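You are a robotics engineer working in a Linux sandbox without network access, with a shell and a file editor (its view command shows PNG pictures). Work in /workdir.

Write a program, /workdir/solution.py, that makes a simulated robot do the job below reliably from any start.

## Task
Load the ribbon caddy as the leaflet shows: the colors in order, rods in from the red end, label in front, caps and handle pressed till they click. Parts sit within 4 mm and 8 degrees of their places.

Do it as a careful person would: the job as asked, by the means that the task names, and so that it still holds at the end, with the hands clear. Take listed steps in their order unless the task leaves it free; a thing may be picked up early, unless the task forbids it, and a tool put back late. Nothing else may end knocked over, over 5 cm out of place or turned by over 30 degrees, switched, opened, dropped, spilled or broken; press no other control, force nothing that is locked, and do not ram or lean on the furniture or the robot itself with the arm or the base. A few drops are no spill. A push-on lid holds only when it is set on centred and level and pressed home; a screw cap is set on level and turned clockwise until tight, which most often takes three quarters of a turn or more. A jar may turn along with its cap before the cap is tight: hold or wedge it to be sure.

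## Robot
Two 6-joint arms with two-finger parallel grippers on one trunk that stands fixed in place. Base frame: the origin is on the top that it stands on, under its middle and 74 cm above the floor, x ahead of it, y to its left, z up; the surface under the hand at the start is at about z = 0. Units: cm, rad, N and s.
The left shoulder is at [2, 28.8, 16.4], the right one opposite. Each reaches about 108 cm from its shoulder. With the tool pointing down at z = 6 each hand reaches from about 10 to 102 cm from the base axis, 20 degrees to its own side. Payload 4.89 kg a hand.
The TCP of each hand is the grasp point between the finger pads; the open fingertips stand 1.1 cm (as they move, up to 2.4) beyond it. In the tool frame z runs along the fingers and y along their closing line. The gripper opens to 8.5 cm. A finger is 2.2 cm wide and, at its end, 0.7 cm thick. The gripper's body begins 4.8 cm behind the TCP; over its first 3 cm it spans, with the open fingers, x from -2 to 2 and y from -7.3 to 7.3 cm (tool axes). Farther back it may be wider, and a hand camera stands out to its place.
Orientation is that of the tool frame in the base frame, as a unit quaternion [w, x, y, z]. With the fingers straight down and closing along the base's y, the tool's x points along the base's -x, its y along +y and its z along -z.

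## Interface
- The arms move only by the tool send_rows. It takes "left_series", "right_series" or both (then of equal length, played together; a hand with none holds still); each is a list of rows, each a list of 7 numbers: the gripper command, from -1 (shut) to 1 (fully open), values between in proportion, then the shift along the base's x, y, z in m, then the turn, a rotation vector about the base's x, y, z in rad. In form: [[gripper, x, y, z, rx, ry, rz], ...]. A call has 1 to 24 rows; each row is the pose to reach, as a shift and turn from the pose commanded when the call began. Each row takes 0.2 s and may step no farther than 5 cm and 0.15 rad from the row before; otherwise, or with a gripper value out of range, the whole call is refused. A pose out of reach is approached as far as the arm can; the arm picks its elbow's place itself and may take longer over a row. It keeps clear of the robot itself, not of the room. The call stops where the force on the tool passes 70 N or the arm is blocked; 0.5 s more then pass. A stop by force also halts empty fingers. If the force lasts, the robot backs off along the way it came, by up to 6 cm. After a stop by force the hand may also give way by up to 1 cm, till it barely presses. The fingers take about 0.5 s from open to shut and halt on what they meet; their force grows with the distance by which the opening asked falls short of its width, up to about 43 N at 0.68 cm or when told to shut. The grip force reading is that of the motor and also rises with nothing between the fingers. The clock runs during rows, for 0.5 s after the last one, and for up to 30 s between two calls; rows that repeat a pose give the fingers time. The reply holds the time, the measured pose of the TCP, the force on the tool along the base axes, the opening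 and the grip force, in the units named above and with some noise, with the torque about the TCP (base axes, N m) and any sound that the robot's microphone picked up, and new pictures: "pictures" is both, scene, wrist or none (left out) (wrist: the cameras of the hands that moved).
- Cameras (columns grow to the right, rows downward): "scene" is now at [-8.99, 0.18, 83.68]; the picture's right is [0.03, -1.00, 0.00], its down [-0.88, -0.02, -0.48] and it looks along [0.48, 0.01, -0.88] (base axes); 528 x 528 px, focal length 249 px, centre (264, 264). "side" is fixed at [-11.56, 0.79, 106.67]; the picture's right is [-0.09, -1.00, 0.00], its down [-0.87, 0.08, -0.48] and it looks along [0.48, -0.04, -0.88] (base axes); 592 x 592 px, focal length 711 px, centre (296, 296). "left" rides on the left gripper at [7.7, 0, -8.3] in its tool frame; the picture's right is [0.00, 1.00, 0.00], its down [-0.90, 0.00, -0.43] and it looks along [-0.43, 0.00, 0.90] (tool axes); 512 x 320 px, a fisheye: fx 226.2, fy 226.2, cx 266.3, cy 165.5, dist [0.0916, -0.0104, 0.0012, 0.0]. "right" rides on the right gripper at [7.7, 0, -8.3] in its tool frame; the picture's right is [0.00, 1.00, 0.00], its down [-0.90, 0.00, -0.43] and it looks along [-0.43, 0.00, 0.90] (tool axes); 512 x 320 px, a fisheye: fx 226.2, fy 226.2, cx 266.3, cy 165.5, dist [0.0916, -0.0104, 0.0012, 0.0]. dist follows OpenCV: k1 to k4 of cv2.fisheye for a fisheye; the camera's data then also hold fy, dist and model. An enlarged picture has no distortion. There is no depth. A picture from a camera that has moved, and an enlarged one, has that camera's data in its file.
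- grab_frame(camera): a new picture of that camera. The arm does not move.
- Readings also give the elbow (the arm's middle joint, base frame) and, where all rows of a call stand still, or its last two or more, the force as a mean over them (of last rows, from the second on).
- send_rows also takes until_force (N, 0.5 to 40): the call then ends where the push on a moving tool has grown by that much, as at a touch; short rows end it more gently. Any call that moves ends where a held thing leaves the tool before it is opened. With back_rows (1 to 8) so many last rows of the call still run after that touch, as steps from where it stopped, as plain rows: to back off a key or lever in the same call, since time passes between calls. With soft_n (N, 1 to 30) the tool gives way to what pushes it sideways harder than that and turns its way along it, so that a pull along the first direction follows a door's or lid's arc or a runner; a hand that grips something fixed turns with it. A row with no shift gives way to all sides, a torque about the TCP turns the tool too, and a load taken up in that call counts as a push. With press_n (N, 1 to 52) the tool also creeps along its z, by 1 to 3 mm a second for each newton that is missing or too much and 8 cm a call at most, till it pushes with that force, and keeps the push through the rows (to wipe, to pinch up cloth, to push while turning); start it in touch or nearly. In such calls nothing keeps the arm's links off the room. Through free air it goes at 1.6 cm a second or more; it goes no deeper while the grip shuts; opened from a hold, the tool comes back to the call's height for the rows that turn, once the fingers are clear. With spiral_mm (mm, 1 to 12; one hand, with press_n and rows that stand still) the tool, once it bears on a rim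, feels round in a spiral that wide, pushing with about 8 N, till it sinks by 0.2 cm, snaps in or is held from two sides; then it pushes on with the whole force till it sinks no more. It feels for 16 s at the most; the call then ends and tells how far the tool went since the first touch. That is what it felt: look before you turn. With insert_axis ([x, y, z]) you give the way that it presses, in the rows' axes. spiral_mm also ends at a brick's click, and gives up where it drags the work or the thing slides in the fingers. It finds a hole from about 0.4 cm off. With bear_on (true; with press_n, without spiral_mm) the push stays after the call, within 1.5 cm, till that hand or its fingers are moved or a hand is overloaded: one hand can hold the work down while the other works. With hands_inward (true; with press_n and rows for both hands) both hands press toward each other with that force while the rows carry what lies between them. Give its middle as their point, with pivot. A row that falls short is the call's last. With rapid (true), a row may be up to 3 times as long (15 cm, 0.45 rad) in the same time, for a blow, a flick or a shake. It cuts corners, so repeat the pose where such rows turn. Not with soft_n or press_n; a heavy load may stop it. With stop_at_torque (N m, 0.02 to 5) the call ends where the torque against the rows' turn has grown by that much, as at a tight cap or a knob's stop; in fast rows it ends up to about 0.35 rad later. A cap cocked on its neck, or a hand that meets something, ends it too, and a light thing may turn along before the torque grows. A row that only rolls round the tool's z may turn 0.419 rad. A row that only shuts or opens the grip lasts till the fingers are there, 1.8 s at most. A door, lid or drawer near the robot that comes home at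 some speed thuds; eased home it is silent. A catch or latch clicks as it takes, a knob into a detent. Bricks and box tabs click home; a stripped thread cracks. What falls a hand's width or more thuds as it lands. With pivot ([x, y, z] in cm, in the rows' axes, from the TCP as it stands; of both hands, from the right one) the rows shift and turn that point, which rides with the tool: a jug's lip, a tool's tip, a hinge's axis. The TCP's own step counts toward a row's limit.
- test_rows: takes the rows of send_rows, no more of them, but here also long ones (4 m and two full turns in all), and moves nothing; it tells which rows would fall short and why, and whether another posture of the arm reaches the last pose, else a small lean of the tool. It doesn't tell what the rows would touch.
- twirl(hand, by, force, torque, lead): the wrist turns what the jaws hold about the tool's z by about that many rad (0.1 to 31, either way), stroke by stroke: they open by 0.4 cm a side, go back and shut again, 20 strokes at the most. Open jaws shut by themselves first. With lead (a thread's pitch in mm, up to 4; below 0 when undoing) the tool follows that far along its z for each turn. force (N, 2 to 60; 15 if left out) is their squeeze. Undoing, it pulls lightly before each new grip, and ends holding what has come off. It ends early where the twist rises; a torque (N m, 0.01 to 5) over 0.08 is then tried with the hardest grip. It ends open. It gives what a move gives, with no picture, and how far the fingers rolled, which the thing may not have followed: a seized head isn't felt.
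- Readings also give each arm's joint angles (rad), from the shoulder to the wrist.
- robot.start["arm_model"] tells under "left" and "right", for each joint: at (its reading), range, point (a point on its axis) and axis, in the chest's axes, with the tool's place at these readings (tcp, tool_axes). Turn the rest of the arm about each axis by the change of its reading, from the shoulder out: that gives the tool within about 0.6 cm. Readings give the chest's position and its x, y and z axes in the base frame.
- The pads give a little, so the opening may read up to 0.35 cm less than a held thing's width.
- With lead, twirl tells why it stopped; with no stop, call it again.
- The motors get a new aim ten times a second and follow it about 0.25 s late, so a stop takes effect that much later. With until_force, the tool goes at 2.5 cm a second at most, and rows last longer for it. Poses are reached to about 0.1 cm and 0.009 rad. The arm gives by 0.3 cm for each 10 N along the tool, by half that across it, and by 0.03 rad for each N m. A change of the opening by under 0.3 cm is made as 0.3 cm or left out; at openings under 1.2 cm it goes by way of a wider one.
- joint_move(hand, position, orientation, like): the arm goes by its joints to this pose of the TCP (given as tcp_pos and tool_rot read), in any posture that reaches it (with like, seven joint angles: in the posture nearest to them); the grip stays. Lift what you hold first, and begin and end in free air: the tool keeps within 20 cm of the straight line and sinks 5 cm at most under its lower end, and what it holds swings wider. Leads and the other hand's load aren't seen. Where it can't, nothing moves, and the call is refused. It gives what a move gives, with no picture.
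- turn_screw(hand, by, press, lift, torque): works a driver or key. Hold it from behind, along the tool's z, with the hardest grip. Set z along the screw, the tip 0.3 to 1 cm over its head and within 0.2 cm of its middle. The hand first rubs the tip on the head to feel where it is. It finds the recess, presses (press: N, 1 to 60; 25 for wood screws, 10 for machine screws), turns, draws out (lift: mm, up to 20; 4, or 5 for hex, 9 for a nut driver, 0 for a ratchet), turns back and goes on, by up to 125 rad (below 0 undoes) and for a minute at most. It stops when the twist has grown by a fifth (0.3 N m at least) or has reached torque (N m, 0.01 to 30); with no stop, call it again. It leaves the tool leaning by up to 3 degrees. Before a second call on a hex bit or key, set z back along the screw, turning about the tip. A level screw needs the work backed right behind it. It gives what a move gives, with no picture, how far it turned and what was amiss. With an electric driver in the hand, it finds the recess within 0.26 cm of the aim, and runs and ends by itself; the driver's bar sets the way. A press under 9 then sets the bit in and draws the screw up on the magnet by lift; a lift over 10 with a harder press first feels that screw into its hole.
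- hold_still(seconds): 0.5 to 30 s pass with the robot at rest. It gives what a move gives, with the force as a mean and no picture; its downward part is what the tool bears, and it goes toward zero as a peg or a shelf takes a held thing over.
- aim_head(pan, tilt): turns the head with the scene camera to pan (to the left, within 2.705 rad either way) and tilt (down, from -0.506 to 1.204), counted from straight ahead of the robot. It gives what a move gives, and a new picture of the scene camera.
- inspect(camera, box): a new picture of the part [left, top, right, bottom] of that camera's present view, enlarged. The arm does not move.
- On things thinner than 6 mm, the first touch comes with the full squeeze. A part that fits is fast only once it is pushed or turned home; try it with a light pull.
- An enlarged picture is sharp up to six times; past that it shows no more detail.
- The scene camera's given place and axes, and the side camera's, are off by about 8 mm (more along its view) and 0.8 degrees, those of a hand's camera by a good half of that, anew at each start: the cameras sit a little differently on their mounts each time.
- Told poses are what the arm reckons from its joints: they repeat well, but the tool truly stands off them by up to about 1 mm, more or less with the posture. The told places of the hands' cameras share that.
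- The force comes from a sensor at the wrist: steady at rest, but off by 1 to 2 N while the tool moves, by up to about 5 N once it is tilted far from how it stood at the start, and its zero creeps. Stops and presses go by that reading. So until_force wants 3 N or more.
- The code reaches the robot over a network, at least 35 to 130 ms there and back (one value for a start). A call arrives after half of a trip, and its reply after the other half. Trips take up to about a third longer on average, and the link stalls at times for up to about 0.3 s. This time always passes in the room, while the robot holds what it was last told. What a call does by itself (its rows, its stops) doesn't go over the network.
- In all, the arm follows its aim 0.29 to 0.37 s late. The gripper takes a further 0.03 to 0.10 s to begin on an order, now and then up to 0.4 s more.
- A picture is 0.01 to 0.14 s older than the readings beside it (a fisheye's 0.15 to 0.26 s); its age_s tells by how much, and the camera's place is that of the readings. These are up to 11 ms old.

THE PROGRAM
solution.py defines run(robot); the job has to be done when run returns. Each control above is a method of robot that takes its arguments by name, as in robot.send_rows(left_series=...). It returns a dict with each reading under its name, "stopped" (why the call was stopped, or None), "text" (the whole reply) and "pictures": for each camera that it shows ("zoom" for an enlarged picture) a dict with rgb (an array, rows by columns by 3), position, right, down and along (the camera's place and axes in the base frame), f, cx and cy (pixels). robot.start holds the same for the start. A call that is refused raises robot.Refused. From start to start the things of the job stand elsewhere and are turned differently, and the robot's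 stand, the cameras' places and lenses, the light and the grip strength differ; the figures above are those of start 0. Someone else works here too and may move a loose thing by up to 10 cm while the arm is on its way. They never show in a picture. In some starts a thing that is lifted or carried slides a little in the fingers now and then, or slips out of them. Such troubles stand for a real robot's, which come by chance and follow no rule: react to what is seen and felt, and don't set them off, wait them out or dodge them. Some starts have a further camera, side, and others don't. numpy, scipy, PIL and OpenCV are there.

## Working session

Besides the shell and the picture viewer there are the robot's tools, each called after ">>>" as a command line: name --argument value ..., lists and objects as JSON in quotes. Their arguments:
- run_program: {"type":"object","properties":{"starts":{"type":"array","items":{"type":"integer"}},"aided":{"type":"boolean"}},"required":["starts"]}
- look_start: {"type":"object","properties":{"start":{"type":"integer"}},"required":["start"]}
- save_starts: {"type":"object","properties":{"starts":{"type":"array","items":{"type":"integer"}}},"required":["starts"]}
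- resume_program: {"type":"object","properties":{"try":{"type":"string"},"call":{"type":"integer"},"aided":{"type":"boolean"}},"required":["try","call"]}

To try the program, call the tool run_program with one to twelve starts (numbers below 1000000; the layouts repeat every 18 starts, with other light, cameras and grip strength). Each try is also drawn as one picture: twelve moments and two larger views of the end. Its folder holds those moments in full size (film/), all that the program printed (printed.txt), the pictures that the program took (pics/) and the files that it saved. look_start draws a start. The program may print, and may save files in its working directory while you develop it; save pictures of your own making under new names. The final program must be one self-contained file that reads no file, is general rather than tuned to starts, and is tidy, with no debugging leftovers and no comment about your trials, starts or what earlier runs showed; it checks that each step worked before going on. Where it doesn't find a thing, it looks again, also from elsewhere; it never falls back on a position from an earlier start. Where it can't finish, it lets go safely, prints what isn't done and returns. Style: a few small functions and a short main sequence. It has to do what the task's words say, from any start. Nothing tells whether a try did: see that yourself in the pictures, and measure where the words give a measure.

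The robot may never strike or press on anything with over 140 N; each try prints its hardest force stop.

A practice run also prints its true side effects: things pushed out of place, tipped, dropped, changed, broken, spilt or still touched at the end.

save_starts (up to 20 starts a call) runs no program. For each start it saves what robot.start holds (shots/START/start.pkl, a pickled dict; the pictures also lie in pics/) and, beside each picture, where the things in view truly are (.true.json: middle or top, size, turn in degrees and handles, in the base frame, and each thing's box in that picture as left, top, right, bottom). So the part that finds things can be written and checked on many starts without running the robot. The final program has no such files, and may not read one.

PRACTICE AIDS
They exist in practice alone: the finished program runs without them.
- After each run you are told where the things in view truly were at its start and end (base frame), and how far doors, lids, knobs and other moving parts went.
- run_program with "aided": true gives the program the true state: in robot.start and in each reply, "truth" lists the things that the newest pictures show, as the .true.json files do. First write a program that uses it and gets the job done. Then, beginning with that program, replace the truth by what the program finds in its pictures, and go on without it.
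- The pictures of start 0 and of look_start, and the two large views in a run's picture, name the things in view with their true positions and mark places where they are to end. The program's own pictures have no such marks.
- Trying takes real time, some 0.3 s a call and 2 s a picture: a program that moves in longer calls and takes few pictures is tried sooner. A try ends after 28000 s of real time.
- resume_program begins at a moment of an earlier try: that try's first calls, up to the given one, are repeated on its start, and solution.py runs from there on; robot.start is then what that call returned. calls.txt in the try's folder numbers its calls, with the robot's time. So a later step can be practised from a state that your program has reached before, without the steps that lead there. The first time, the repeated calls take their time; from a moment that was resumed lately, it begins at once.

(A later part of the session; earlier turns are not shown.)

```bash
cd /workdir && ls -la src tmp/src_050 dev && wc -l src/*.py && cat build.sh && cat tmp/sub.py
```

```text
dev:
total 100
drwxr-xr-x 2 agent agent 4096 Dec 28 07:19 .
drwxr-xr-x 9 agent agent 4096 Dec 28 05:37 ..
-rw-r--r-- 1 agent agent 2209 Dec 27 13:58 base0.py
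-rw-r--r-- 1 agent agent  458 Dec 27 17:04 cap1.py
-rw-r--r-- 1 agent agent 3539 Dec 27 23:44 dry.py
-rw-r--r-- 1 agent agent 2050 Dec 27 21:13 fake.py
-rw-r--r-- 1 agent agent 2165 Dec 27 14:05 fitcaddy.py
-rw-r--r-- 1 agent agent 2103 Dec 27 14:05 fitlib.py
-rw-r--r-- 1 agent agent    1 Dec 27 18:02 full.py
-rw-r--r-- 1 agent agent  708 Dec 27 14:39 gather.py
-rw-r--r-- 1 agent agent 4794 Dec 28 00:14 hooks.py
-rw-r--r-- 1 agent agent 1729 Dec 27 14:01 kin.py
-rw-r--r-- 1 agent agent  419 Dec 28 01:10 lab1.py
-rw-r--r-- 1 agent agent 1259 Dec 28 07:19 lab2.py
-rw-r--r-- 1 agent agent 1304 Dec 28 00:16 lab_drop.py
-rw-r--r-- 1 agent agent 1529 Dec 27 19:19 load.py
-rw-r--r-- 1 agent agent 1078 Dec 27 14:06 ortho.py
-rw-r--r-- 1 agent agent   47 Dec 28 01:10 par.py
-rw-r--r-- 1 agent agent 1121 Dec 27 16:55 peek.py
-rw-r--r-- 1 agent agent  265 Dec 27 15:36 reels.py
-rw-r--r-- 1 agent agent  351 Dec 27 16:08 rod1.py
-rw-r--r-- 1 agent agent  447 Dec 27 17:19 top1.py
-rw-r--r-- 1 agent agent  907 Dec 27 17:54 top2.py
-rw-r--r-- 1 agent agent  473 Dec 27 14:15 viz.py

src:
total 112
drwxr-xr-x 2 agent agent  4096 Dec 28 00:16 .
drwxr-xr-x 9 agent agent  4096 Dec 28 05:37 ..
-rw-r--r-- 1 agent agent  6809 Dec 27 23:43 a_geometry.py
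-rw-r--r-- 1 agent agent  5106 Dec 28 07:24 b_parts.py
-rw-r--r-- 1 agent agent  8749 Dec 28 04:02 c_vision.py
-rw-r--r-- 1 agent agent 10280 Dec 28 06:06 d_hand.py
-rw-r--r-- 1 agent agent  7425 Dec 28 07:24 e_parts.py
-rw-r--r-- 1 agent agent  9389 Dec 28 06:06 f_bench.py
-rw-r--r-- 1 agent agent 10733 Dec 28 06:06 g_taking.py
-rw-r--r-- 1 agent agent  2358 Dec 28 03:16 h_reels.py
-rw-r--r-- 1 agent agent  5603 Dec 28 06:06 i_rods.py
-rw-r--r-- 1 agent agent  4098 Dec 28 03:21 j_caps.py
-rw-r--r-- 1 agent agent  4361 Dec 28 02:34 k_top.py
-rw-r--r-- 1 agent agent  3198 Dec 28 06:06 z_main.py

tmp/src_050:
total 112
drwxr-xr-x 2 agent agent  4096 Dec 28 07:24 .
drwxr-xr-x 8 agent agent  4096 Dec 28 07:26 ..
-rw-r--r-- 1 agent agent  6809 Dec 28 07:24 a_geometry.py
-rw-r--r-- 1 agent agent  5145 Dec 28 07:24 b_parts.py
-rw-r--r-- 1 agent agent  8749 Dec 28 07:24 c_vision.py
-rw-r--r-- 1 agent agent 10280 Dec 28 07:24 d_hand.py
-rw-r--r-- 1 agent agent  6576 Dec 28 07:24 e_parts.py
-rw-r--r-- 1 agent agent  9389 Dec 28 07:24 f_bench.py
-rw-r--r-- 1 agent agent 10733 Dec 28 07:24 g_taking.py
-rw-r--r-- 1 agent agent  2358 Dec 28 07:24 h_reels.py
-rw-r--r-- 1 agent agent  5603 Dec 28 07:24 i_rods.py
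-rw-r--r-- 1 agent agent  4098 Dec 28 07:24 j_caps.py
-rw-r--r-- 1 agent agent  4361 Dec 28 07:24 k_top.py
-rw-r--r-- 1 agent agent  3198 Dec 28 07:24 z_main.py
  199 src/a_geometry.py
   95 src/b_parts.py
  161 src/c_vision.py
  218 src/d_hand.py
  146 src/e_parts.py
  192 src/f_bench.py
  232 src/g_taking.py
   56 src/h_reels.py
  111 src/i_rods.py
   89 src/j_caps.py
   99 src/k_top.py
   85 src/z_main.py
 1683 total
#!/bin/bash
cd /workdir; cat src/*.py > solution.py
if [ -n "$1" ]; then cat dev/hooks.py "$@" >> solution.py; fi
python3 -c "import ast;ast.parse(open('solution.py').read())"
def sub(p,old,new):
    p='/workdir/'+p; s=open(p).read(); assert s.count(old)==1,(p,old,s.count(old)); open(p,'w').write(s.replace(old,new))
def between(p,a,b,new):
    p='/workdir/'+p; s=open(p).read(); i=s.index(a); j=s.index(b,i) if b else len(s); open(p,'w').write(s[:i]+new+s[j:])
```

```bash
cd /workdir && cat src/a_geometry.py src/b_parts.py src/c_vision.py
```

```text
"""Loads the ribbon caddy: reels, rods, caps, handle and label, in the leaflet's order.

Lengths are in cm and poses are 4 x 4 matrices. The caddy's frame has its origin on the table
under the caddy's middle, x toward its back, y toward its white end and z up.
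"""
import contextlib
import itertools
import math
from collections import namedtuple

import cv2
import numpy as np
from numpy.linalg import inv, norm
from scipy.optimize import least_squares
from scipy.spatial.distance import cdist
from scipy.spatial.transform import Rotation

X, Y, Z = np.eye(3)
SAME = np.eye(4)


class Trouble(Exception):
    """A step did not go as it should."""


class NoWay(Trouble):
    """A pose can't be reached through free air."""


# ---------------------------------------------------------------- poses

def unit(vector):
    return np.asarray(vector, float) / norm(vector, axis=-1, keepdims=True)


def frame(axes, origin=(0, 0, 0)):
    pose = np.eye(4)
    pose[:3, :3], pose[:3, 3] = axes, origin
    return pose


def shift(vector):
    return frame(np.eye(3), vector)


def turn(axis, degrees):
    return frame(Rotation.from_rotvec(unit(axis) * math.radians(degrees)).as_matrix())


def twist(motion):
    """The pose for a shift and a rotation vector, six numbers in all."""
    return frame(cv2.Rodrigues(np.array(motion[3:], float))[0], motion[:3])


def rotvec(pose):
    return Rotation.from_matrix(pose[:3, :3]).as_rotvec()


def apply(pose, points):
    return np.asarray(points, float) @ pose[:3, :3].T + pose[:3, 3]


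def placed(pose, origin):
    """The same axes at another origin."""
    return frame(pose[:3, :3], origin)


def raised(pose, height):
    return placed(pose, [*pose[:2, 3], max(height, pose[2, 3])])


def apart(a, b):
    return norm(a[:3, 3] - b[:3, 3])


def pointing(z, x, origin=(0, 0, 0)):
    """The pose with this z axis and its x axis as near to x as can be."""
    y = unit(np.cross(z, x))
    return frame(np.column_stack([np.cross(y, unit(z)), y, unit(z)]), origin)


def angle(a, b):
    return math.degrees(math.acos(np.clip(unit(a) @ unit(b), -1, 1)))


# ---------------------------------------------------------------- shapes

Solid = namedtuple("Solid", "pose half round")


def box(x, y, z):
    spans = np.array([x, y, z], float)
    return Solid(shift(spans.mean(1)), np.ptp(spans, axis=1) / 2, False)


def cylinder(radius, z0, z1):
    return Solid(shift([0, 0, (z0 + z1) / 2]), np.array([radius, radius, abs(z1 - z0) / 2]), True)


def moved(solids, pose):
    return [solid._replace(pose=pose @ solid.pose) for solid in solids]


def skin(solids):
    """Points all over these solids' bounding boxes."""
    clouds = []
    for pose, half, _ in solids:
        marks = [np.linspace(-1, 1, int(min(2.5 + 2 * size, 8))) for size in half]
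        grid = np.stack(np.meshgrid(*marks), -1).reshape(-1, 3)
        clouds.append(apply(pose, grid[np.abs(grid).max(1) == 1] * half))
    return np.vstack(clouds)


def clearance(solids, points):
    """Each point's distance from the nearest solid, negative inside one."""
    nearest = np.full(points.shape[:-1], 99.0)
    for pose, half, is_round in solids:
        local = np.abs((points - pose[:3, 3]) @ pose[:3, :3])
        if is_round:
            local[..., 0], local[..., 1] = np.hypot(local[..., 0], local[..., 1]), 0
        excess = local - half
        nearest = np.minimum(nearest, norm(np.maximum(excess, 0), axis=-1) + np.minimum(excess.max(-1), 0))
    return nearest


def gap(solids, points):
    """The least distance between these solids and points, or 3 if it is more."""
    ranges = cdist([solid.pose[:3, 3] for solid in solids], points).min(1)
    return min(3, clearance([solid for solid, to in zip(solids, ranges) if to < norm(solid.half) + 3], points).min())


def hidden(solids, points, eye):
    """Which points a solid hides from the eye."""
    result = np.zeros(len(points), bool)
    for pose, half, is_round in solids:
        start = (points - pose[:3, 3]) @ pose[:3, :3]
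        ray = (eye - points) @ pose[:3, :3] + 1e-9
        ends = np.stack([(side * (half - 0.02) - start) / ray for side in (-1, 1)])
        enter, leave = np.maximum(ends.min(0).max(1), 0), np.minimum(ends.max(0).min(1), 1)
        if is_round:
            nearest = -(start * ray)[:, :2].sum(1) / (ray * ray)[:, :2].sum(1)
            closest = start + np.clip(nearest, enter, leave)[:, None] * ray
            leave[norm(closest[:, :2], axis=1) > half[0] - 0.02] = -1
        result |= enter < leave
    return result


def ring(radius, z):
    turns = np.linspace(0, 2 * np.pi, 97)
    return np.column_stack([radius * np.cos(turns), radius * np.sin(turns), np.full(97, z)])


def prism(profile, y0, y1):
    """The edges of an (x, z) profile drawn out along y."""
    faces = [np.array([(x, y, z) for x, z in [*profile, profile[0]]]) for y in (y0, y1)]
    return faces + [np.array(pair) for pair in zip(faces[0][1:], faces[1][1:])]


def box_edges(x, y, z):
    return prism([(x[0], z[0]), (x[1], z[0]), (x[1], z[1]), (x[0], z[1])], *y)


def along(paths, pitch):
    """Evenly spread points on these paths, and the paths' directions there."""
    points, tangents = [], []
    for path in paths:
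        steps = np.diff(path, axis=0)
        marks = np.r_[0, np.cumsum(norm(steps, axis=1))]
        count = math.ceil(marks[-1] / pitch)
        stations = (np.arange(count) + 0.5) * marks[-1] / count
        points.append(np.column_stack([np.interp(stations, marks, column) for column in path.T]))
        tangents.append(unit(steps)[np.searchsorted(marks, stations) - 1])
    return np.vstack(points), np.vstack(tangents)


class Shape:
    """A thing's solids and the edges that show in a picture of it. Round solids lie on its z axis."""

    def __init__(self, solids, edges, pitch):
        self.solids, self.pitch = solids, pitch
        self.points, self.tangents = along(edges, pitch)
        self.middle = (self.points.min(0) + self.points.max(0)) / 2

    def outline(self, eye):
        """The points and directions of the edges and flanks that are seen from the eye."""
        flanks = []
        for pose, half, is_round in self.solids:
            if is_round and norm(eye[:2]) > 1.2 * half[0]:
                for side in (-1, 1):
                    bearing = math.atan2(eye[1], eye[0]) + side * math.acos(half[0] / norm(eye[:2]))
                    x, y = half[0] * math.cos(bearing), half[0] * math.sin(bearing)
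                    flanks.append(apply(pose, [(x, y, -half[2]), (x, y, half[2])]))
        points, tangents = self.points, self.tangents
        if flanks:
            points, tangents = (np.vstack(pair) for pair in zip((points, tangents), along(flanks, self.pitch)))
        seen = ~hidden(self.solids, points, eye)
        return points[seen], tangents[seen]


# ---------------------------------------------------------------- the kit

MAT_TOP = 0.8
WALL_IN, WALL_OUT, WALL_TOP = 8.85, 9.85, 6.2
POST_TOP, NOTCH_FLOOR = 11.4, 10.0
ROW_X, ROD_Z, POCKET_PITCH = 3.8, 4.6, 3.3
SLOT_X, SLOT_TOP = -7.8, 2.4
HEAD_HALF, ROD_TIP = 0.8, 21.6
ROD_HOME = -WALL_OUT - HEAD_HALF
ALONG_ROW = turn(X, -90)

# The leaflet's rows, each from the red end to the white one.
BACK_ROW = ("black", "yellow", "green", "blue", "purple")
FRONT_ROW = ("brown", "orange", "red", "pink", "white")


def caddy_shape():
    half = [(7.2, 1.8), (7.2, WALL_TOP), (1.6, WALL_TOP), (1.6, POST_TOP), (0.58, POST_TOP),
            (0.43, POST_TOP - 0.15), (0.43, NOTCH_FLOOR)]
    profile = half + [(-x, z) for x, z in reversed(half)]
    holder = ((-8.4, -7.2), (-3.4, 3.4), (MAT_TOP, SLOT_TOP))
    solids = [box((-7.2, 7.2), (-WALL_OUT, WALL_OUT), (MAT_TOP, 1.8)), box(*holder)]
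    edges = box_edges(*holder)
    edges += [np.array([(SLOT_X + x, y, SLOT_TOP) for y in (-2.85, 2.85)]) for x in (-0.15, 0.15)]
    for side in (-1, 1):
        wall = (side * WALL_IN, side * WALL_OUT)
        solids += [box((-7.2, 7.2), wall, (1.7, WALL_TOP)), box((-1.6, 1.6), wall, (6, NOTCH_FLOOR)),
                   box((0.43, 1.6), wall, (9.8, POST_TOP)), box((-1.6, -0.43), wall, (9.8, POST_TOP)),
                   box((side * 1.6, side * 6), (-8.7, 8.7), (1.7, 3.1))]
        edges += prism(profile, *wall)
        edges += [apply(shift([x, y, ROD_Z]) @ ALONG_ROW, ring(0.5, 0)) for x in (-ROW_X, ROW_X) for y in wall]
    return Shape(solids, edges, 0.4)


def handle_shape():
    """Only the ends of the handle have edges sharp enough to measure by."""
    edges = []
    for end in (-1, 1):
        edges += box_edges((-0.4, 0.4), (8.75 * end, WALL_OUT * end), (-0.7, 0.7))[1:]
        edges += [np.array([(x, y * end, z) for y in (6.7, 8.5)]) for x in (-0.81, 0.81) for z in (-0.5, 0.5)]
        edges += [np.array([(x, 8.72 * end, z) for x in (-0.6, 0.6)]) for z in (-0.55, 0.55)]
    return Shape([box((-0.81, 0.81), (-8.72, 8.72), (-0.55, 0.55)),
                  box((-0.4, 0.4), (-WALL_OUT, WALL_OUT), (-0.7, 0.7))], edges, 0.06)


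CADDY = caddy_shape()
HANDLE = handle_shape()
CARD, CARD_STAND = ((-0.1, 0.1), (-2.8, 2.8), (-1.7, 1.7)), ((-0.9, 0.9), (-3.4, 3.4), (-2, -0.8))
PRINTED_FRAME = box_edges(CARD[0], (-2.63, 2.63), (-1.53, 1.53)) + box_edges(CARD[0], (-2.55, 2.55), (-1.45, 1.45))
LABEL = Shape([box(*CARD)], box_edges(*CARD) + PRINTED_FRAME, 0.15)
STANDING_LABEL = Shape([box(*CARD), box(*CARD_STAND)], box_edges(*CARD) + box_edges(*CARD_STAND), 0.15)
REEL = Shape([cylinder(2.5, 0.72, 0.9), cylinder(2.5, -0.9, -0.72), cylinder(2.3, -0.72, 0.72)],
             [ring(radius, z * side) for radius, z in ((0.8, 0.9), (1.25, 0.9), (2.25, 0.9), (2.5, 0.9), (2.5, 0.72))
              for side in (-1, 1)], 0.25)
ROD = Shape([cylinder(1.0, -0.5, HEAD_HALF), cylinder(0.4, HEAD_HALF, ROD_TIP - 0.3)],
            [ring(0.72, -HEAD_HALF), ring(1.0, -0.5), ring(1.0, HEAD_HALF), ring(0.25, ROD_TIP)], 0.15)
ROD_HEAD = Shape(ROD.solids[:1], [ring(0.72, -HEAD_HALF), ring(1.0, -0.5), ring(1.0, HEAD_HALF)], 0.1)
ROD_END = Shape([cylinder(0.39, -4, -0.3)], [ring(0.39, -0.3)], 0.05)
ROD_STUB = Shape([cylinder(0.39, -1, -0.3)], [ring(0.39, -0.3), ring(0.27, 0)], 0.04)
ROD_STANDS = [box((-1.6, 0), (-1.1, 1.1), (z - 0.5, z + 0.5)) for z in (4.25, 17.05)]
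HOLE = Shape([], [ring(0.5, 0)], 0.04)
CAP = Shape([cylinder(1.0, -0.8, 0.55)], [ring(0.94, -0.8), ring(0.97, 0.62)], 0.1)
LEAFLET = Shape([box((0.1, 12), (-21, 21), (0, 30))], prism([(0, 0), (0, 30)], -21, 21), 1.0)
WALLS = [box((35, 60), (-150, 150), (0, 150)), box((-100, 60), (65.5, 90), (0, 150))]
MAST = box((-12, 6), (-4, 4), (0, 100))


def fingertip(opening):
    """How far the fingertips stand beyond the TCP."""
    return 1.06 + 5.715 * (math.sqrt(1 - ((opening / 2 - 0.53) / 5.715) ** 2) - 0.759)


def gripper(opening):
    """The hand in the tool frame: pads, fingers, knuckles, body, wrist and camera."""
    tip, pad = fingertip(opening), opening / 2
    spans = [((-2, 2), (-5.6 - pad * 0.4, 5.6 + pad * 0.4), (-7.8, -4.8)), ((-3.6, 3.6), (-3.9, 3.9), (-17, -7.8)),
             ((-6, 6), (-6, 6), (-31, -17)), ((6, 10.5), (-2, 2), (-12, -7.6))]
    for side in (-1, 1):
        spans += [((-width, width), (side * pad, side * (pad + thickness)), z)
                  for width, thickness, z in ((1.1, 0.7, (tip - 3.75, tip)), (1.1, 1.2, (tip - 4.6, tip - 1.3)),
                                              (1.75, 3.2, (-4.8, tip - 4.5)))]
    return [box(*span) for span in spans]


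def pinch(site, lean, width, depth):
    """The tool's pose for gripping at a site whose z is the way in, y the closing line and x the camera's side.

    The hand leans toward its camera by lean degrees, and its pads reach depth beyond the site's origin.
    """
    sine, cosine = math.sin(math.radians(lean)), math.cos(math.radians(lean))
    x = (1.1 - depth * abs(sine)) * np.clip(lean / 45, -1, 1)
    z = fingertip(width) + (1.1 * abs(sine) - depth - x * sine) / cosine
    return site @ turn(Y, -lean) @ shift([-x, 0, -z])


# ---------------------------------------------------------------- seeing

Fit = namedtuple("Fit", "pose quality")


class View:
    """An undistorted picture, the pose of its camera and the solids known to stand in the way."""

    def __init__(self, rgb, pose, focal, centre, blockers=(), white=1):
        self.rgb, self.pose, self.focal, self.centre, self.white = rgb, pose, focal, np.array(centre), white
        self.blockers = [solid for solid in blockers if clearance([solid], pose[:3, 3]) > 2]
        self.size = np.array(rgb.shape[1::-1])
        self.smooth = cv2.GaussianBlur(np.sqrt(rgb.astype(np.float32) * 255), (0, 0), 0.9)

    def project(self, local):
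        """The pixels of points that are given in the camera's frame."""
        return local[..., :2] / np.maximum(local[..., 2:], 0.1) * self.focal + self.centre

    def pixels(self, points):
        return self.project(apply(inv(self.pose), points))

    def ground(self, pixels, height):
        """Where the rays through these pixels meet a level plane."""
        rays = np.insert((pixels - self.centre) / self.focal, 2, 1, axis=-1) @ self.pose[:3, :3].T
        return self.pose[:3, 3] + rays * (height - self.pose[2, 3]) / rays[..., 2:]

    def shows(self, points, margin=3):
        pixels = self.pixels(points)
        inside = ((pixels > margin) & (pixels < self.size - margin)).all(1)
        return inside & ~hidden(self.blockers, points, self.pose[:3, 3])

    def colour(self, points):
        """The median colour at these points as a share of white; not a number where too few of them show."""
        pixels = np.round(self.pixels(points[self.shows(points)])).astype(int)
        if len(pixels) < 0.25 * len(points):
            return np.full(3, np.nan)
        return (np.median(self.rgb[pixels[:, 1], pixels[:, 0]], axis=0) + 4.0) / self.white

    def facing(self, plane, half, scale):
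        """The picture as a camera would take it that faces this plane squarely, in pixels of scale cm."""
        eye = apply(inv(plane), self.pose[:3, 3])
        count = int(2 * half / scale)
        pose = plane @ frame(np.diag([1, -1, -1]), eye)
        centre = count / 2 + np.array([eye[0], -eye[1]]) / scale
        steps = (np.arange(count) - count / 2) * scale
        grid = apply(plane, np.stack([*np.meshgrid(steps, -steps), np.zeros((count, count))], -1))
        source = self.pixels(grid).astype(np.float32)
        shrink = self.focal * scale / norm(eye)
        rgb = cv2.GaussianBlur(self.rgb, (0, 0), 0.4 * shrink) if shrink > 1.2 else self.rgb
        rgb = cv2.remap(rgb, source[..., 0], source[..., 1], cv2.INTER_LINEAR, borderMode=cv2.BORDER_REPLICATE)
        view = View(rgb, pose, eye[2] / scale, centre)
        view.valid = ((source > 0) & (source < self.size - 1)).all(-1)
        return view

    def trace(self, shape, relative):
        """The visible outline of a shape at this pose in the camera's frame: points, pixels and normals."""
        points, tangents = shape.outline(inv(relative)[:3, 3])
        pixels = self.project(apply(relative, points))
        heading = self.project(apply(relative, points + 0.01 * tangents)) - pixels
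        keep = ((pixels > 3) & (pixels < self.size - 3)).all(1)
        keep &= norm(heading, axis=1) > 0.001 * self.focal / norm(relative[:3, 3])
        keep &= ~hidden(self.blockers, apply(self.pose @ relative, points), self.pose[:3, 3])
        return points[keep], pixels[keep], unit(heading[keep])[:, ::-1] * (1, -1)

    def edges_near(self, pixels, normals, reach):
        """How far along each normal the likeliest edge lies, and whether there is one."""
        offsets = np.arange(-reach - 1, reach + 1.01, 0.5)
        profile = 0
        for aside in (-2, 0, 2):
            spots = (pixels + aside * normals[:, ::-1] * (1, -1))[:, None] + normals[:, None] * offsets[:, None]
            spots = spots.astype(np.float32)
            profile += cv2.remap(self.smooth, spots[..., 0], spots[..., 1], cv2.INTER_LINEAR,
                                 borderMode=cv2.BORDER_REPLICATE) / 3
        slope = norm(profile[:, 2:] - profile[:, :-2], axis=2)
        before, here, after, offsets = slope[:, :-2], slope[:, 1:-1], slope[:, 2:], offsets[2:-2]
        peaks = np.where((here > before) & (here >= after) & (here > 2.5), here, 0)
        choice = np.arange(len(pixels)), (np.minimum(peaks, 25) * np.exp(-(offsets / reach) ** 2)).argmax(1)
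        bend = np.minimum(before - 2 * here + after, -1e-6)
        return offsets[choice[1]] + np.clip(0.25 * ((before - after) / bend)[choice], -0.5, 0.5), peaks[choice] > 0

    def edge_field(self):
        """Each pixel's edge direction as a doubled angle, of a length that saturates with the contrast."""
        dx, dy = (cv2.Sobel(self.smooth, cv2.CV_32F, *order, scale=1 / 8) for order in ((1, 0), (0, 1)))
        field = np.stack([(dx * dx - dy * dy).sum(2), (2 * dx * dy).sum(2)], -1)
        return field / ((dx * dx + dy * dy).sum(2, keepdims=True) + 12) * self.valid[..., None]


def scan(shape, view, poses, radius, scale, plane):
    """The matches for a shape that lies like one of these poses, shifted in a plane by up to radius; the best first."""
    flat = view.facing(plane, radius + 1.2 * norm(shape.points, axis=1).max(), scale)
    field = flat.edge_field()
    reach = int(radius / scale)
    scores = np.full((len(poses), 2 * reach + 1, 2 * reach + 1), -1, np.float32)
    for score, pose in zip(scores, poses):
        _, pixels, normals = flat.trace(shape, inv(flat.pose) @ pose)
        if len(pixels) < 12:
            continue
        spots = np.round(pixels).astype(int)
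        low, size = spots.min(0), np.ptp(spots, axis=0) + 1
        stencil = np.zeros((size[1], size[0], 2), np.float32)
        doubled = np.column_stack([normals[:, 0] ** 2 - normals[:, 1] ** 2, 2 * normals.prod(1)])
        np.add.at(stencil, tuple((spots - low).T[::-1]), doubled / (len(spots) + 20))
        padded = np.pad(field, ((reach, reach), (reach, reach), (0, 0)))
        window = padded[low[1]:low[1] + size[1] + 2 * reach, low[0]:low[0] + size[0] + 2 * reach]
        score[:] = cv2.matchTemplate(window, stencil, cv2.TM_CCORR)
    peaks = scores.max(0)
    for _ in range(50):
        row, column = np.unravel_index(peaks.argmax(), peaks.shape)
        offset = plane[:3, :3] @ [(column - reach) * scale, (reach - row) * scale, 0]
        yield Fit(shift(offset) @ poses[scores[:, row, column].argmax()], float(peaks[row, column]))
        cv2.circle(peaks, (int(column), int(row)), int(1.5 / scale), -1, -1)


def refine(shape, views, relative, spread, reaches):
    """Adjusts the numbers x until the shape, at relative(x, view) from each camera, lies on the pictures' edges.

    Gives x and the share of the outline that found an edge.
    """
    x, spread = np.zeros(len(spread)), np.array(spread, float)
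    for reach in reaches:
        matches, wanted = [], 20
        for view in views:
            points, pixels, normals = view.trace(shape, relative(x * spread, view))
            if len(points):
                offsets, found = view.edges_near(pixels, normals, reach)
                matches.append((view, points[found], (pixels + offsets[:, None] * normals)[found], normals[found]))
                wanted += len(points)

        def misses(x):
            return np.concatenate([[]] + [
                ((view.project(apply(relative(x * spread, view), points)) - targets) * normals).sum(1)
                for view, points, targets, normals in matches])

        def cost(x):
            miss = misses(x) / (0.35 * reach)
            return np.r_[0.7 * np.sign(miss) * np.sqrt(np.log1p(miss ** 2)), x]

        x = least_squares(cost, x, max_nfev=12).x
    return x * spread, np.exp(-(misses(x) / 1.2) ** 2).sum() / wanted


def fit(shape, views, guess, spread, reaches=(6, 4, 3, 2), axes=None):
    """The pose near guess that suits the pictures. Spread tells how free it is along and about the axes."""
    pivot = placed(guess if axes is None else axes, guess[:3, 3])
    rest = inv(pivot) @ guess
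    to_camera = {view: inv(view.pose) @ pivot for view in views}
    x, quality = refine(shape, views, lambda x, view: to_camera[view] @ twist(x) @ rest, spread, reaches)
    return Fit(pivot @ twist(x) @ rest, quality)


def best(fits):
    return max(fits, key=lambda one: one.quality)


def locate(shape, view, guess, radius, depth=0.001):
    """Finds a round shape that is seen roughly end on, within radius of the guess's axis."""
    plane = pointing(guess[:3, 2] * apply(inv(guess), view.pose[:3, 3])[2], guess[:3, 0], guess[:3, 3])
    rough = next(scan(shape, view, [guess], radius, 0.04, plane)).pose
    return fit(shape, [view], rough, [0.2, 0.2, depth, 0.001, 0.001, 0.001], (4, 3, 2))
```

```bash
cd /workdir && cat src/d_hand.py src/e_parts.py
```

```text
# ---------------------------------------------------------------- the robot

DOWN = frame(np.diag([-1, 1, -1]))
FULL_OPENING, WRIST = 8.52, 24.2
JOINT_RADII = np.array([8.5, 8.5, 7, 7])


def attitude(yaw, lean):
    """The tool's axes, turned from straight down by yaw and leaning toward the camera's side."""
    return turn(Z, yaw) @ DOWN @ turn(Y, -lean)


def camera_pose(picture):
    return pointing(picture["along"], picture["right"], picture["position"])


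def between(start, end, share):
    """A pose on the way from start to end; the turn never winds the wrist the long way round."""
    first, last = rotvec(start @ DOWN), rotvec(end @ DOWN)
    origin = start[:3, 3] + share * (end[:3, 3] - start[:3, 3])
    return placed(twist([0, 0, 0, *(first + share * (last - first))]) @ DOWN, origin)


def steps(route, stride, swing=0.14):
    """The poses along a route, at most stride cm and swing rad apart."""
    poses = []
    for start, end in itertools.pairwise(route):
        turning = norm(rotvec(end @ DOWN) - rotvec(start @ DOWN))
        count = max(1, math.ceil(max(apart(start, end) / stride, turning / swing)))
        poses += [between(start, end, (index + 1) / count) for index in range(count)]
    return poses


class Arm:
    """An arm's chain of joints."""

    def __init__(self, model, chest):
        self.at, self.limits = np.array(model["at"]), np.transpose(model["range"])
        self.points, self.axes = apply(chest, model["point"]), np.array(model["axis"]) @ chest[:3, :3].T
        self.tool = chest @ frame(np.transpose(model["tool_axes"]), model["tcp"])
        wrist = apply(self.tool, -WRIST * Z)
        self.offset = self.axes[1] @ (wrist - self.points[0])
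        self.link = unit(np.cross(self.axes[1], self.tool[:3, 2])) @ (wrist - self.points[5])

    def stance(self, angles):
        """The tool's pose and the joints' points and axes at these angles."""
        pose, points, axes = SAME, [], []
        for point, axis, change in zip(self.points, self.axes, angles - self.at):
            points.append(apply(pose, point))
            axes.append(pose[:3, :3] @ axis)
            pose = pose @ twist([*point, *(axis * change)]) @ shift(-point)
        return pose @ self.tool, np.array(points), np.array(axes)

    def cramped(self, pose):
        """Whether this pose of the tool puts the wrist too close to the shoulder."""
        wrist = apply(pose, -WRIST * Z) - self.points[0]
        if norm(wrist[:2]) < 18:
            return True
        bearing = math.atan2(wrist[1], wrist[0]) + math.acos(self.offset / norm(wrist[:2]))
        hinge = np.array([math.cos(bearing), math.sin(bearing), 0])
        return norm(np.cross(wrist - self.link * unit(np.cross(hinge, pose[:3, 2])), hinge)) < 15.4

    def sweep(self, angles, poses):
        """Where the elbow and the wrist pass as the tool follows these poses; None if it can't."""
        if any(self.cramped(pose) for pose in poses[2:]):
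            return None
        passed = []
        for pose in poses:
            for _ in range(6):
                tool, points, axes = self.stance(angles)
                miss = np.r_[(pose - tool)[:3, 3] / 30, rotvec(pose @ inv(tool))]
                if norm(miss) < 0.01:
                    break
                rates = np.hstack([np.cross(axes, tool[:3, 3] - points) / 30, axes]).T
                angles = np.clip(angles + np.linalg.lstsq(rates, miss, rcond=0.02)[0], *(0.98 * self.limits))
            else:
                return None
            passed.append([points[3] + axes[3] * (axes[3] @ (points[1] - points[3])), *points[3:6]])
        return np.array(passed)


class Camera:
    """One of the robot's cameras, with the correction that its told pose needs and the colour that it gives white."""

    def __init__(self, bench, name):
        self.bench, self.name, self.correction, self.white = bench, name, SAME, 1
        self.first = bench.robot.start["pictures"][name]

    def told_pose(self):
        return camera_pose(self.first)

    def look(self, point, span, blockers=()):
        """An enlarged view that takes in span cm around a point."""
        local, lens = apply(inv(self.told_pose() @ self.correction), point), self.first
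        off_axis, aside = math.radians(angle(local, Z)), unit(local[:2] + 1e-9)
        radius = off_axis * (1 + lens["dist"][0] * off_axis ** 2) if "dist" in lens else math.tan(off_axis)
        size = np.array(lens["rgb"].shape[1::-1])
        half = int(np.clip(lens["f"] * math.atan(span / 2 / norm(local)), size[0] / 12, size[1] / 2))
        x, y = np.clip([lens["cx"], lens["cy"]] + lens["f"] * radius * aside, half, size - half).astype(int).tolist()
        reply = self.bench.call("inspect", camera=self.name, box=[x - half, y - half, x + half, y + half])
        picture = reply["pictures"]["zoom"]
        blockers = [solid for hand in self.bench.hands for solid in hand.solids()] + list(blockers)
        return View(picture["rgb"], camera_pose(picture) @ self.correction, picture["f"],
                    (picture["cx"] - 0.5, picture["cy"] - 0.5), blockers, self.white)


class Hand(Camera):
    """An arm with its gripper and camera.

    Side is 1 for the left one and -1 for the right one. The hub is a place where the hand can turn freely.
    """

    def __init__(self, bench, name, side):
        super().__init__(bench, name)
        self.side, self.hub, self.width, self.caddy = side, np.array([40, 17 * side, 14]), FULL_OPENING, None
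        self.load, self.grip, self.held_width, self.picked_at = None, SAME, 0, None
        chest = frame(np.transpose(bench.readings["chest axes"]), bench.readings["chest position"])
        self.arm = Arm(bench.readings["arm_model"][name], chest)
        self.mount = inv(self.pose) @ camera_pose(self.first)

    def reading(self, name):
        return self.bench.readings[f"{self.name}_{name}"]

    @property
    def pose(self):
        return frame(Rotation.from_quat(np.roll(self.reading("tool_rot"), -1)).as_matrix(), self.reading("tcp_pos"))

    def told_pose(self):
        return self.pose @ self.mount

    def solids(self):
        return moved(gripper(self.reading("opening")), self.pose)

    def bulk(self, width):
        """Points all over the hand and what it holds, in the tool's frame."""
        return skin(gripper(width) + (moved(self.load.kind.bare.solids, self.grip) if self.load else []))

    def series(self, poses):
        here, turned, rows = self.pose, np.zeros(3), []
        for pose in poses:
            short = rotvec(pose @ inv(here))
            turned = short if norm(short - turned) < np.pi else short - 2 * np.pi * unit(short)
            rows.append([2 * self.width / FULL_OPENING - 1, *((pose - here)[:3, 3] / 100).tolist(), *turned.tolist()])
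        return {f"{self.name}_series": rows}

    def reaches(self, route, solids):
        """Whether the arm can follow a route and keep its joints off these solids and the robot."""
        joints = self.arm.sweep(np.array(self.reading("joint angles")), [self.pose, *steps([self.pose, *route], 4)])
        if joints is None:
            return False
        gaps = clearance(solids, joints)
        if (gaps < np.minimum(JOINT_RADII, gaps[0] - 0.3)).any():
            return False
        rows = self.series(steps([self.pose, *route], 25, 0.7))
        return "fall short" not in self.bench.call("test_rows", **rows)["text"]

    def move(self, *route, stride=3.5, **options):
        """Follows the route, resting briefly at each corner. With until_force it tells whether it ended at a touch."""
        poses = steps([self.pose, *np.repeat(route, 2, axis=0)], stride)
        for index in range(0, len(poses), 21):
            batch = poses[index:index + 21]
            stopped = self.bench.call("send_rows", **self.series(batch), **options)["stopped"]
            if stopped and "as much as was asked" in stopped:
                return True
            if stopped or apart(self.pose, batch[-1]) > 1:
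                self.check_hold()
                raise Trouble(f"the {self.name} hand was stopped: {stopped or 'it fell short'}")
        return False

    def fingers(self, width):
        self.width = width
        self.bench.call("send_rows", **self.series([self.pose]))
        return self.reading("opening")

    def back_off(self, distance):
        self.move(self.pose @ shift(-distance * Z))

    def lift(self, distance):
        self.move(shift(distance * Z) @ self.pose)

    def push(self, goal, force=4):
        """Moves toward a goal until it meets this force; gives the distance that is left."""
        way = unit((goal - self.pose)[:3, 3])
        self.move(goal, stride=0.5, until_force=force)
        return (goal - self.pose)[:3, 3] @ way

    def wiggle_down(self, force, spiral):
        """Feels for an opening in a spiral this many mm wide, and pushes down into it with this force."""
        self.bench.call("send_rows", **self.series([self.pose] * 3), press_n=force, spiral_mm=spiral,
                        insert_axis=[0, 0, -1])

    def grasp(self, part, pose, width):
        """Shuts on a part that is this wide and lies at this pose."""
        before = self.width
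        if not width - 0.45 < self.fingers(0) < width + 0.4:
            self.fingers(before)
            raise Trouble(f"the {self.name} hand missed the {part.name}")
        self.load, self.grip, self.held_width, part.pose = part, inv(self.pose) @ pose, width, None
        self.grip[1, 3], self.picked_at = 0, self.pose

    def check_hold(self):
        """Feels whether the load is still between the fingers; if not, notes where to look for it."""
        if self.load and self.fingers(0) < self.held_width / 2:
            self.load.place, self.load = (self.pose @ self.grip)[:3, 3], None
            self.fingers(3)

    def release(self, opening):
        part, self.load = self.load, None
        part.pose = self.pose @ self.grip
        part.place = apply(part.pose, part.kind.shape.middle)
        self.fingers(opening)

    def viewpoint(self, point, axes, distance):
        """The tool's pose with these axes from which the camera sees a point clear of the fingers."""
        sight = self.mount[:3, 3] + distance * unit(Z - 0.23 * X)
        return placed(axes, point - axes[:3, :3] @ sight)


# ---------------------------------------------------------------- telling the parts apart

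# Rests are the families of poses in which a kind is sought, in a plane at the height top. From each of a family's
# best matches, its variants are fitted as freely as spread allows. Bare is the shape of a part in the hand.
Kind = namedtuple("Kind", "shape bare identify variants rests top span spread matches long", defaults=(6, False))

# Each ribbon's colour as a share of the white of its reel's hub.
RIBBONS = {"black": (0.38, 0.39, 0.43), "yellow": (1.0, 0.92, 0.44), "green": (0.49, 0.75, 0.55),
           "blue": (0.47, 0.69, 1.0), "purple": (0.65, 0.52, 0.88), "brown": (0.62, 0.5, 0.45),
           "orange": (1.02, 0.67, 0.46), "red": (0.89, 0.4, 0.49), "pink": (1.05, 0.78, 0.92),
           "white": (1.05, 1.07, 1.12)}


def is_pale(colour):
    return colour[2] / colour[0] > 0.8


def is_wood(colour):
    return (colour[..., 1] > 0.66 * colour[..., 0]) & (colour[..., 2] < 0.8 * colour[..., 0])


def name_reel(view, pose):
    face = math.copysign(0.9, apply(inv(pose), view.pose[:3, 3])[2])
    band, hub, bore = (view.colour(apply(pose, ring(radius, face))) for radius in (1.75, 1.03, 0.4))
    misses = {colour: norm(np.log(band / hub / shares)) for colour, shares in RIBBONS.items()}
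    colour = min(misses, key=misses.get)
    return misses[colour] < 0.25 and is_pale(hub) and bore[2] < 0.8 * hub[2] and f"{colour} reel"


def shows_hole(view, face):
    core, rim = (view.colour(apply(face, ring(radius, 0))) for radius in (0.2, 0.7))
    return core[2] < 0.8 * rim[2] or fit(HOLE, [view], face, [0.1, 0.1, 0.001, 0.001, 0.001, 0.001]).quality > 0.5


def name_cap(view, pose):
    level, facing = placed(SAME, pose[:3, 3]), unit(apply(inv(pose), view.pose[:3, 3]))[2]
    top, ground = view.colour(apply(level, ring(0.6, 0.7))), view.colour(apply(level, ring(2, -0.5)))
    right_height = is_wood(ground) if pose[2, 3] < MAT_TOP + 0.5 else is_pale(ground)
    right_way = abs(facing) < 0.3 or shows_hole(view, pose @ shift(np.sign(facing) * 0.8 * Z)) == (facing < 0)
    return is_pale(top) and top[2] > 1.25 * ground[2] and right_height and right_way and "cap"


def name_rod(view, pose):
    head, shaft = view.colour(apply(pose, ring(0.3, 0))), view.colour(apply(pose, np.linspace(2 * Z, 20 * Z)))
    return head[1] < 0.64 * head[0] and is_wood(shaft) and "rod"


def name_handle(view, pose):
    top = pointing(pose[:3, 1], np.cross(Z, pose[:3, 1]), pose[:3, 3] + 0.55 * Z)
    strips = [np.linspace([x, 0, 0], [x, 0, end]) for x in (-0.42, 0.42) for end in (-8, 8)]
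    return pose[2, 3] > 0.48 and all(is_wood(view.colour(apply(top, strip))) for strip in strips) and "handle"


def name_label(view, pose):
    def across(y, z):
        return view.colour(apply(pose, np.linspace([-0.5, y, z], [0.5, y, z])))

    ends = [across(3.15 * side, -0.8) / across(4.6 * side, -2) for side in (-1, 1)]
    woody = [end[0] > 1.1 and end[2] < 0.91 * end[0] for end in ends if np.isfinite(end[0])]
    card = [is_pale(view.colour(apply(pose, np.linspace([0, -2.5, z], [0, 2.5, z])))) for z in (-0.7, 1.7)]
    return all(card) and any(woody) and all(woody) and "label"


def name_fallen_label(view, pose):
    """Knows the label by its red frame, and its foot by the heart."""
    face = math.copysign(0.1, apply(inv(pose), view.pose[:3, 3])[0])

    def redness(half, z):
        colour = view.colour(apply(pose, np.linspace([face, -half, z], [face, half, z])))
        return np.log(colour[0] / colour[1]) if colour[2] > 0.85 * colour[1] else -1

    blank, line, heart, opposite = redness(2.3, 1.2), redness(2.3, 1.49), redness(0.15, -0.75), redness(0.6, 0.75)
    return abs(blank) < 0.12 and line > blank + 0.05 and not -1 < heart < opposite + 0.1 and "label"


def spun(pose, period, pitch):
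    return [turn(Z, degrees) @ pose for degrees in np.arange(0, period, pitch)]


def lying(*poses):
    """These poses, given for the bare table, there and on the mat."""
    return [shift(height * Z) @ pose for pose in poses for height in (MAT_TOP, 0)]


def nudged(pose, _eye):
    return [pose @ shift(nudge * X) for nudge in (0, -0.5, 0.5)]


def flipped(pose, _eye):
    return [pose, pose @ turn(X, 180)]


def propped(pose, eye):
    """Poses that look much alike from the eye, with the far end lifted more and more."""
    return [pointing(pose[:3, 2], eye - pose[:3, 3], pose[:3, 3]) @ turn(Y, degrees) for degrees in range(0, 36, 7)]


REELS = Kind(REEL, REEL, name_reel, nudged, [lying(shift(0.9 * Z)) + spun(shift(1.5 * Z) @ turn(X, 14), 360, 45)],
             top=2.5, span=14, spread=[0.5, 0.5, 0.4, 0.15, 0.15, 0.001])
CAPS = Kind(CAP, CAP, name_cap, flipped,
            [[rest] for rest in lying(shift(0.8 * Z))] + [spun(rest, 180, 15) for rest in lying(shift(Z) @ ALONG_ROW)],
            top=2.2, span=10, spread=[0.5, 0.5, 0.05, 0.01, 0.01, 0.1], matches=4)
RODS = Kind(ROD, ROD, name_rod, propped,
            [spun(rest @ ALONG_ROW @ shift(-10 * Z), 360, 3)
             for rest in (shift(2.4 * Z), *lying(shift(0.72 * Z) @ turn(X, -1.6)))],
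            top=2.4, span=30, spread=[0.5, 0.5, 0.5, 0.06, 0.06, 0.03], matches=3, long=True)
HANDLES = Kind(HANDLE, HANDLE, name_handle, nudged,
               [spun(rest, 180, 3) for rest in lying(shift(0.7 * Z), shift(0.8 * Z) @ turn(Y, 90))],
               top=2.2, span=28, spread=[0.3, 0.5, 0.3, 0.01, 0.003, 0.02], matches=2, long=True)
LABELS = Kind(STANDING_LABEL, LABEL, name_label, nudged, [spun(shift(2.8 * Z), 180, 6)],
              top=3.5, span=14, spread=[0.5, 0.5, 0.1, 0.01, 0.02, 0.05])
FALLEN_LABELS = Kind(LABEL, LABEL, name_fallen_label, flipped,
                     [spun(shift(z * Z) @ turn(Y, tilt), 360, 6)
                      for z, tilt in ((0.7, 90), (1.7, 65), (3.6, 27), (3.3, 0))],
                     top=2.5, span=14, spread=[0.5, 0.5, 0.7, 0.15, 0.15, 0.05], matches=2)


class Part:
    """A part of the kit. Its pose is None while it is held or lost; place is where to look for it first."""

    def __init__(self, name, kind):
        self.name, self.kind, self.pose, self.place, self.seated = name, kind, None, None, False
        self.tries, self.failed_grips, self.upside_down = 0, [], False


def sightings(views, kind, centre, radius, matches):
    """The names and poses of the parts of a kind that lie within radius of a point, the clearest first."""
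    view, eye, origin = views[0], views[0].pose[:3, 3], shift([*centre[:2], 0])
    scale = np.clip(1.5 * norm(eye - centre) / view.focal, 0.04, 0.1)
    roughs = []
    for rests in kind.rests:
        found = scan(kind.shape, view, [origin @ rest for rest in rests], radius, scale, origin @ shift(kind.top * Z))
        shown = (pose for pose, quality in found
                 if quality > 0.35 and view.shows(apply(pose, [0 * Z, kind.shape.middle])).any())
        roughs += itertools.islice(shown, matches)
    fits = [fit(kind.shape, views, start, kind.spread, axes=SAME)
            for rough in roughs for start in kind.variants(rough, eye)]
    seen = []
    for pose, quality in sorted(fits, key=lambda one: -one.quality):
        ray = eye + np.linspace(0.7, 1.3)[:, None] * (apply(pose, kind.shape.middle) - eye)
        if quality > 0.45 and all(gap(moved(kind.shape.solids, other), ray) > 0.6 for _, other in seen):
            name = kind.identify(view, pose)
            seen += [(name, pose)] if name else []
    return seen
```

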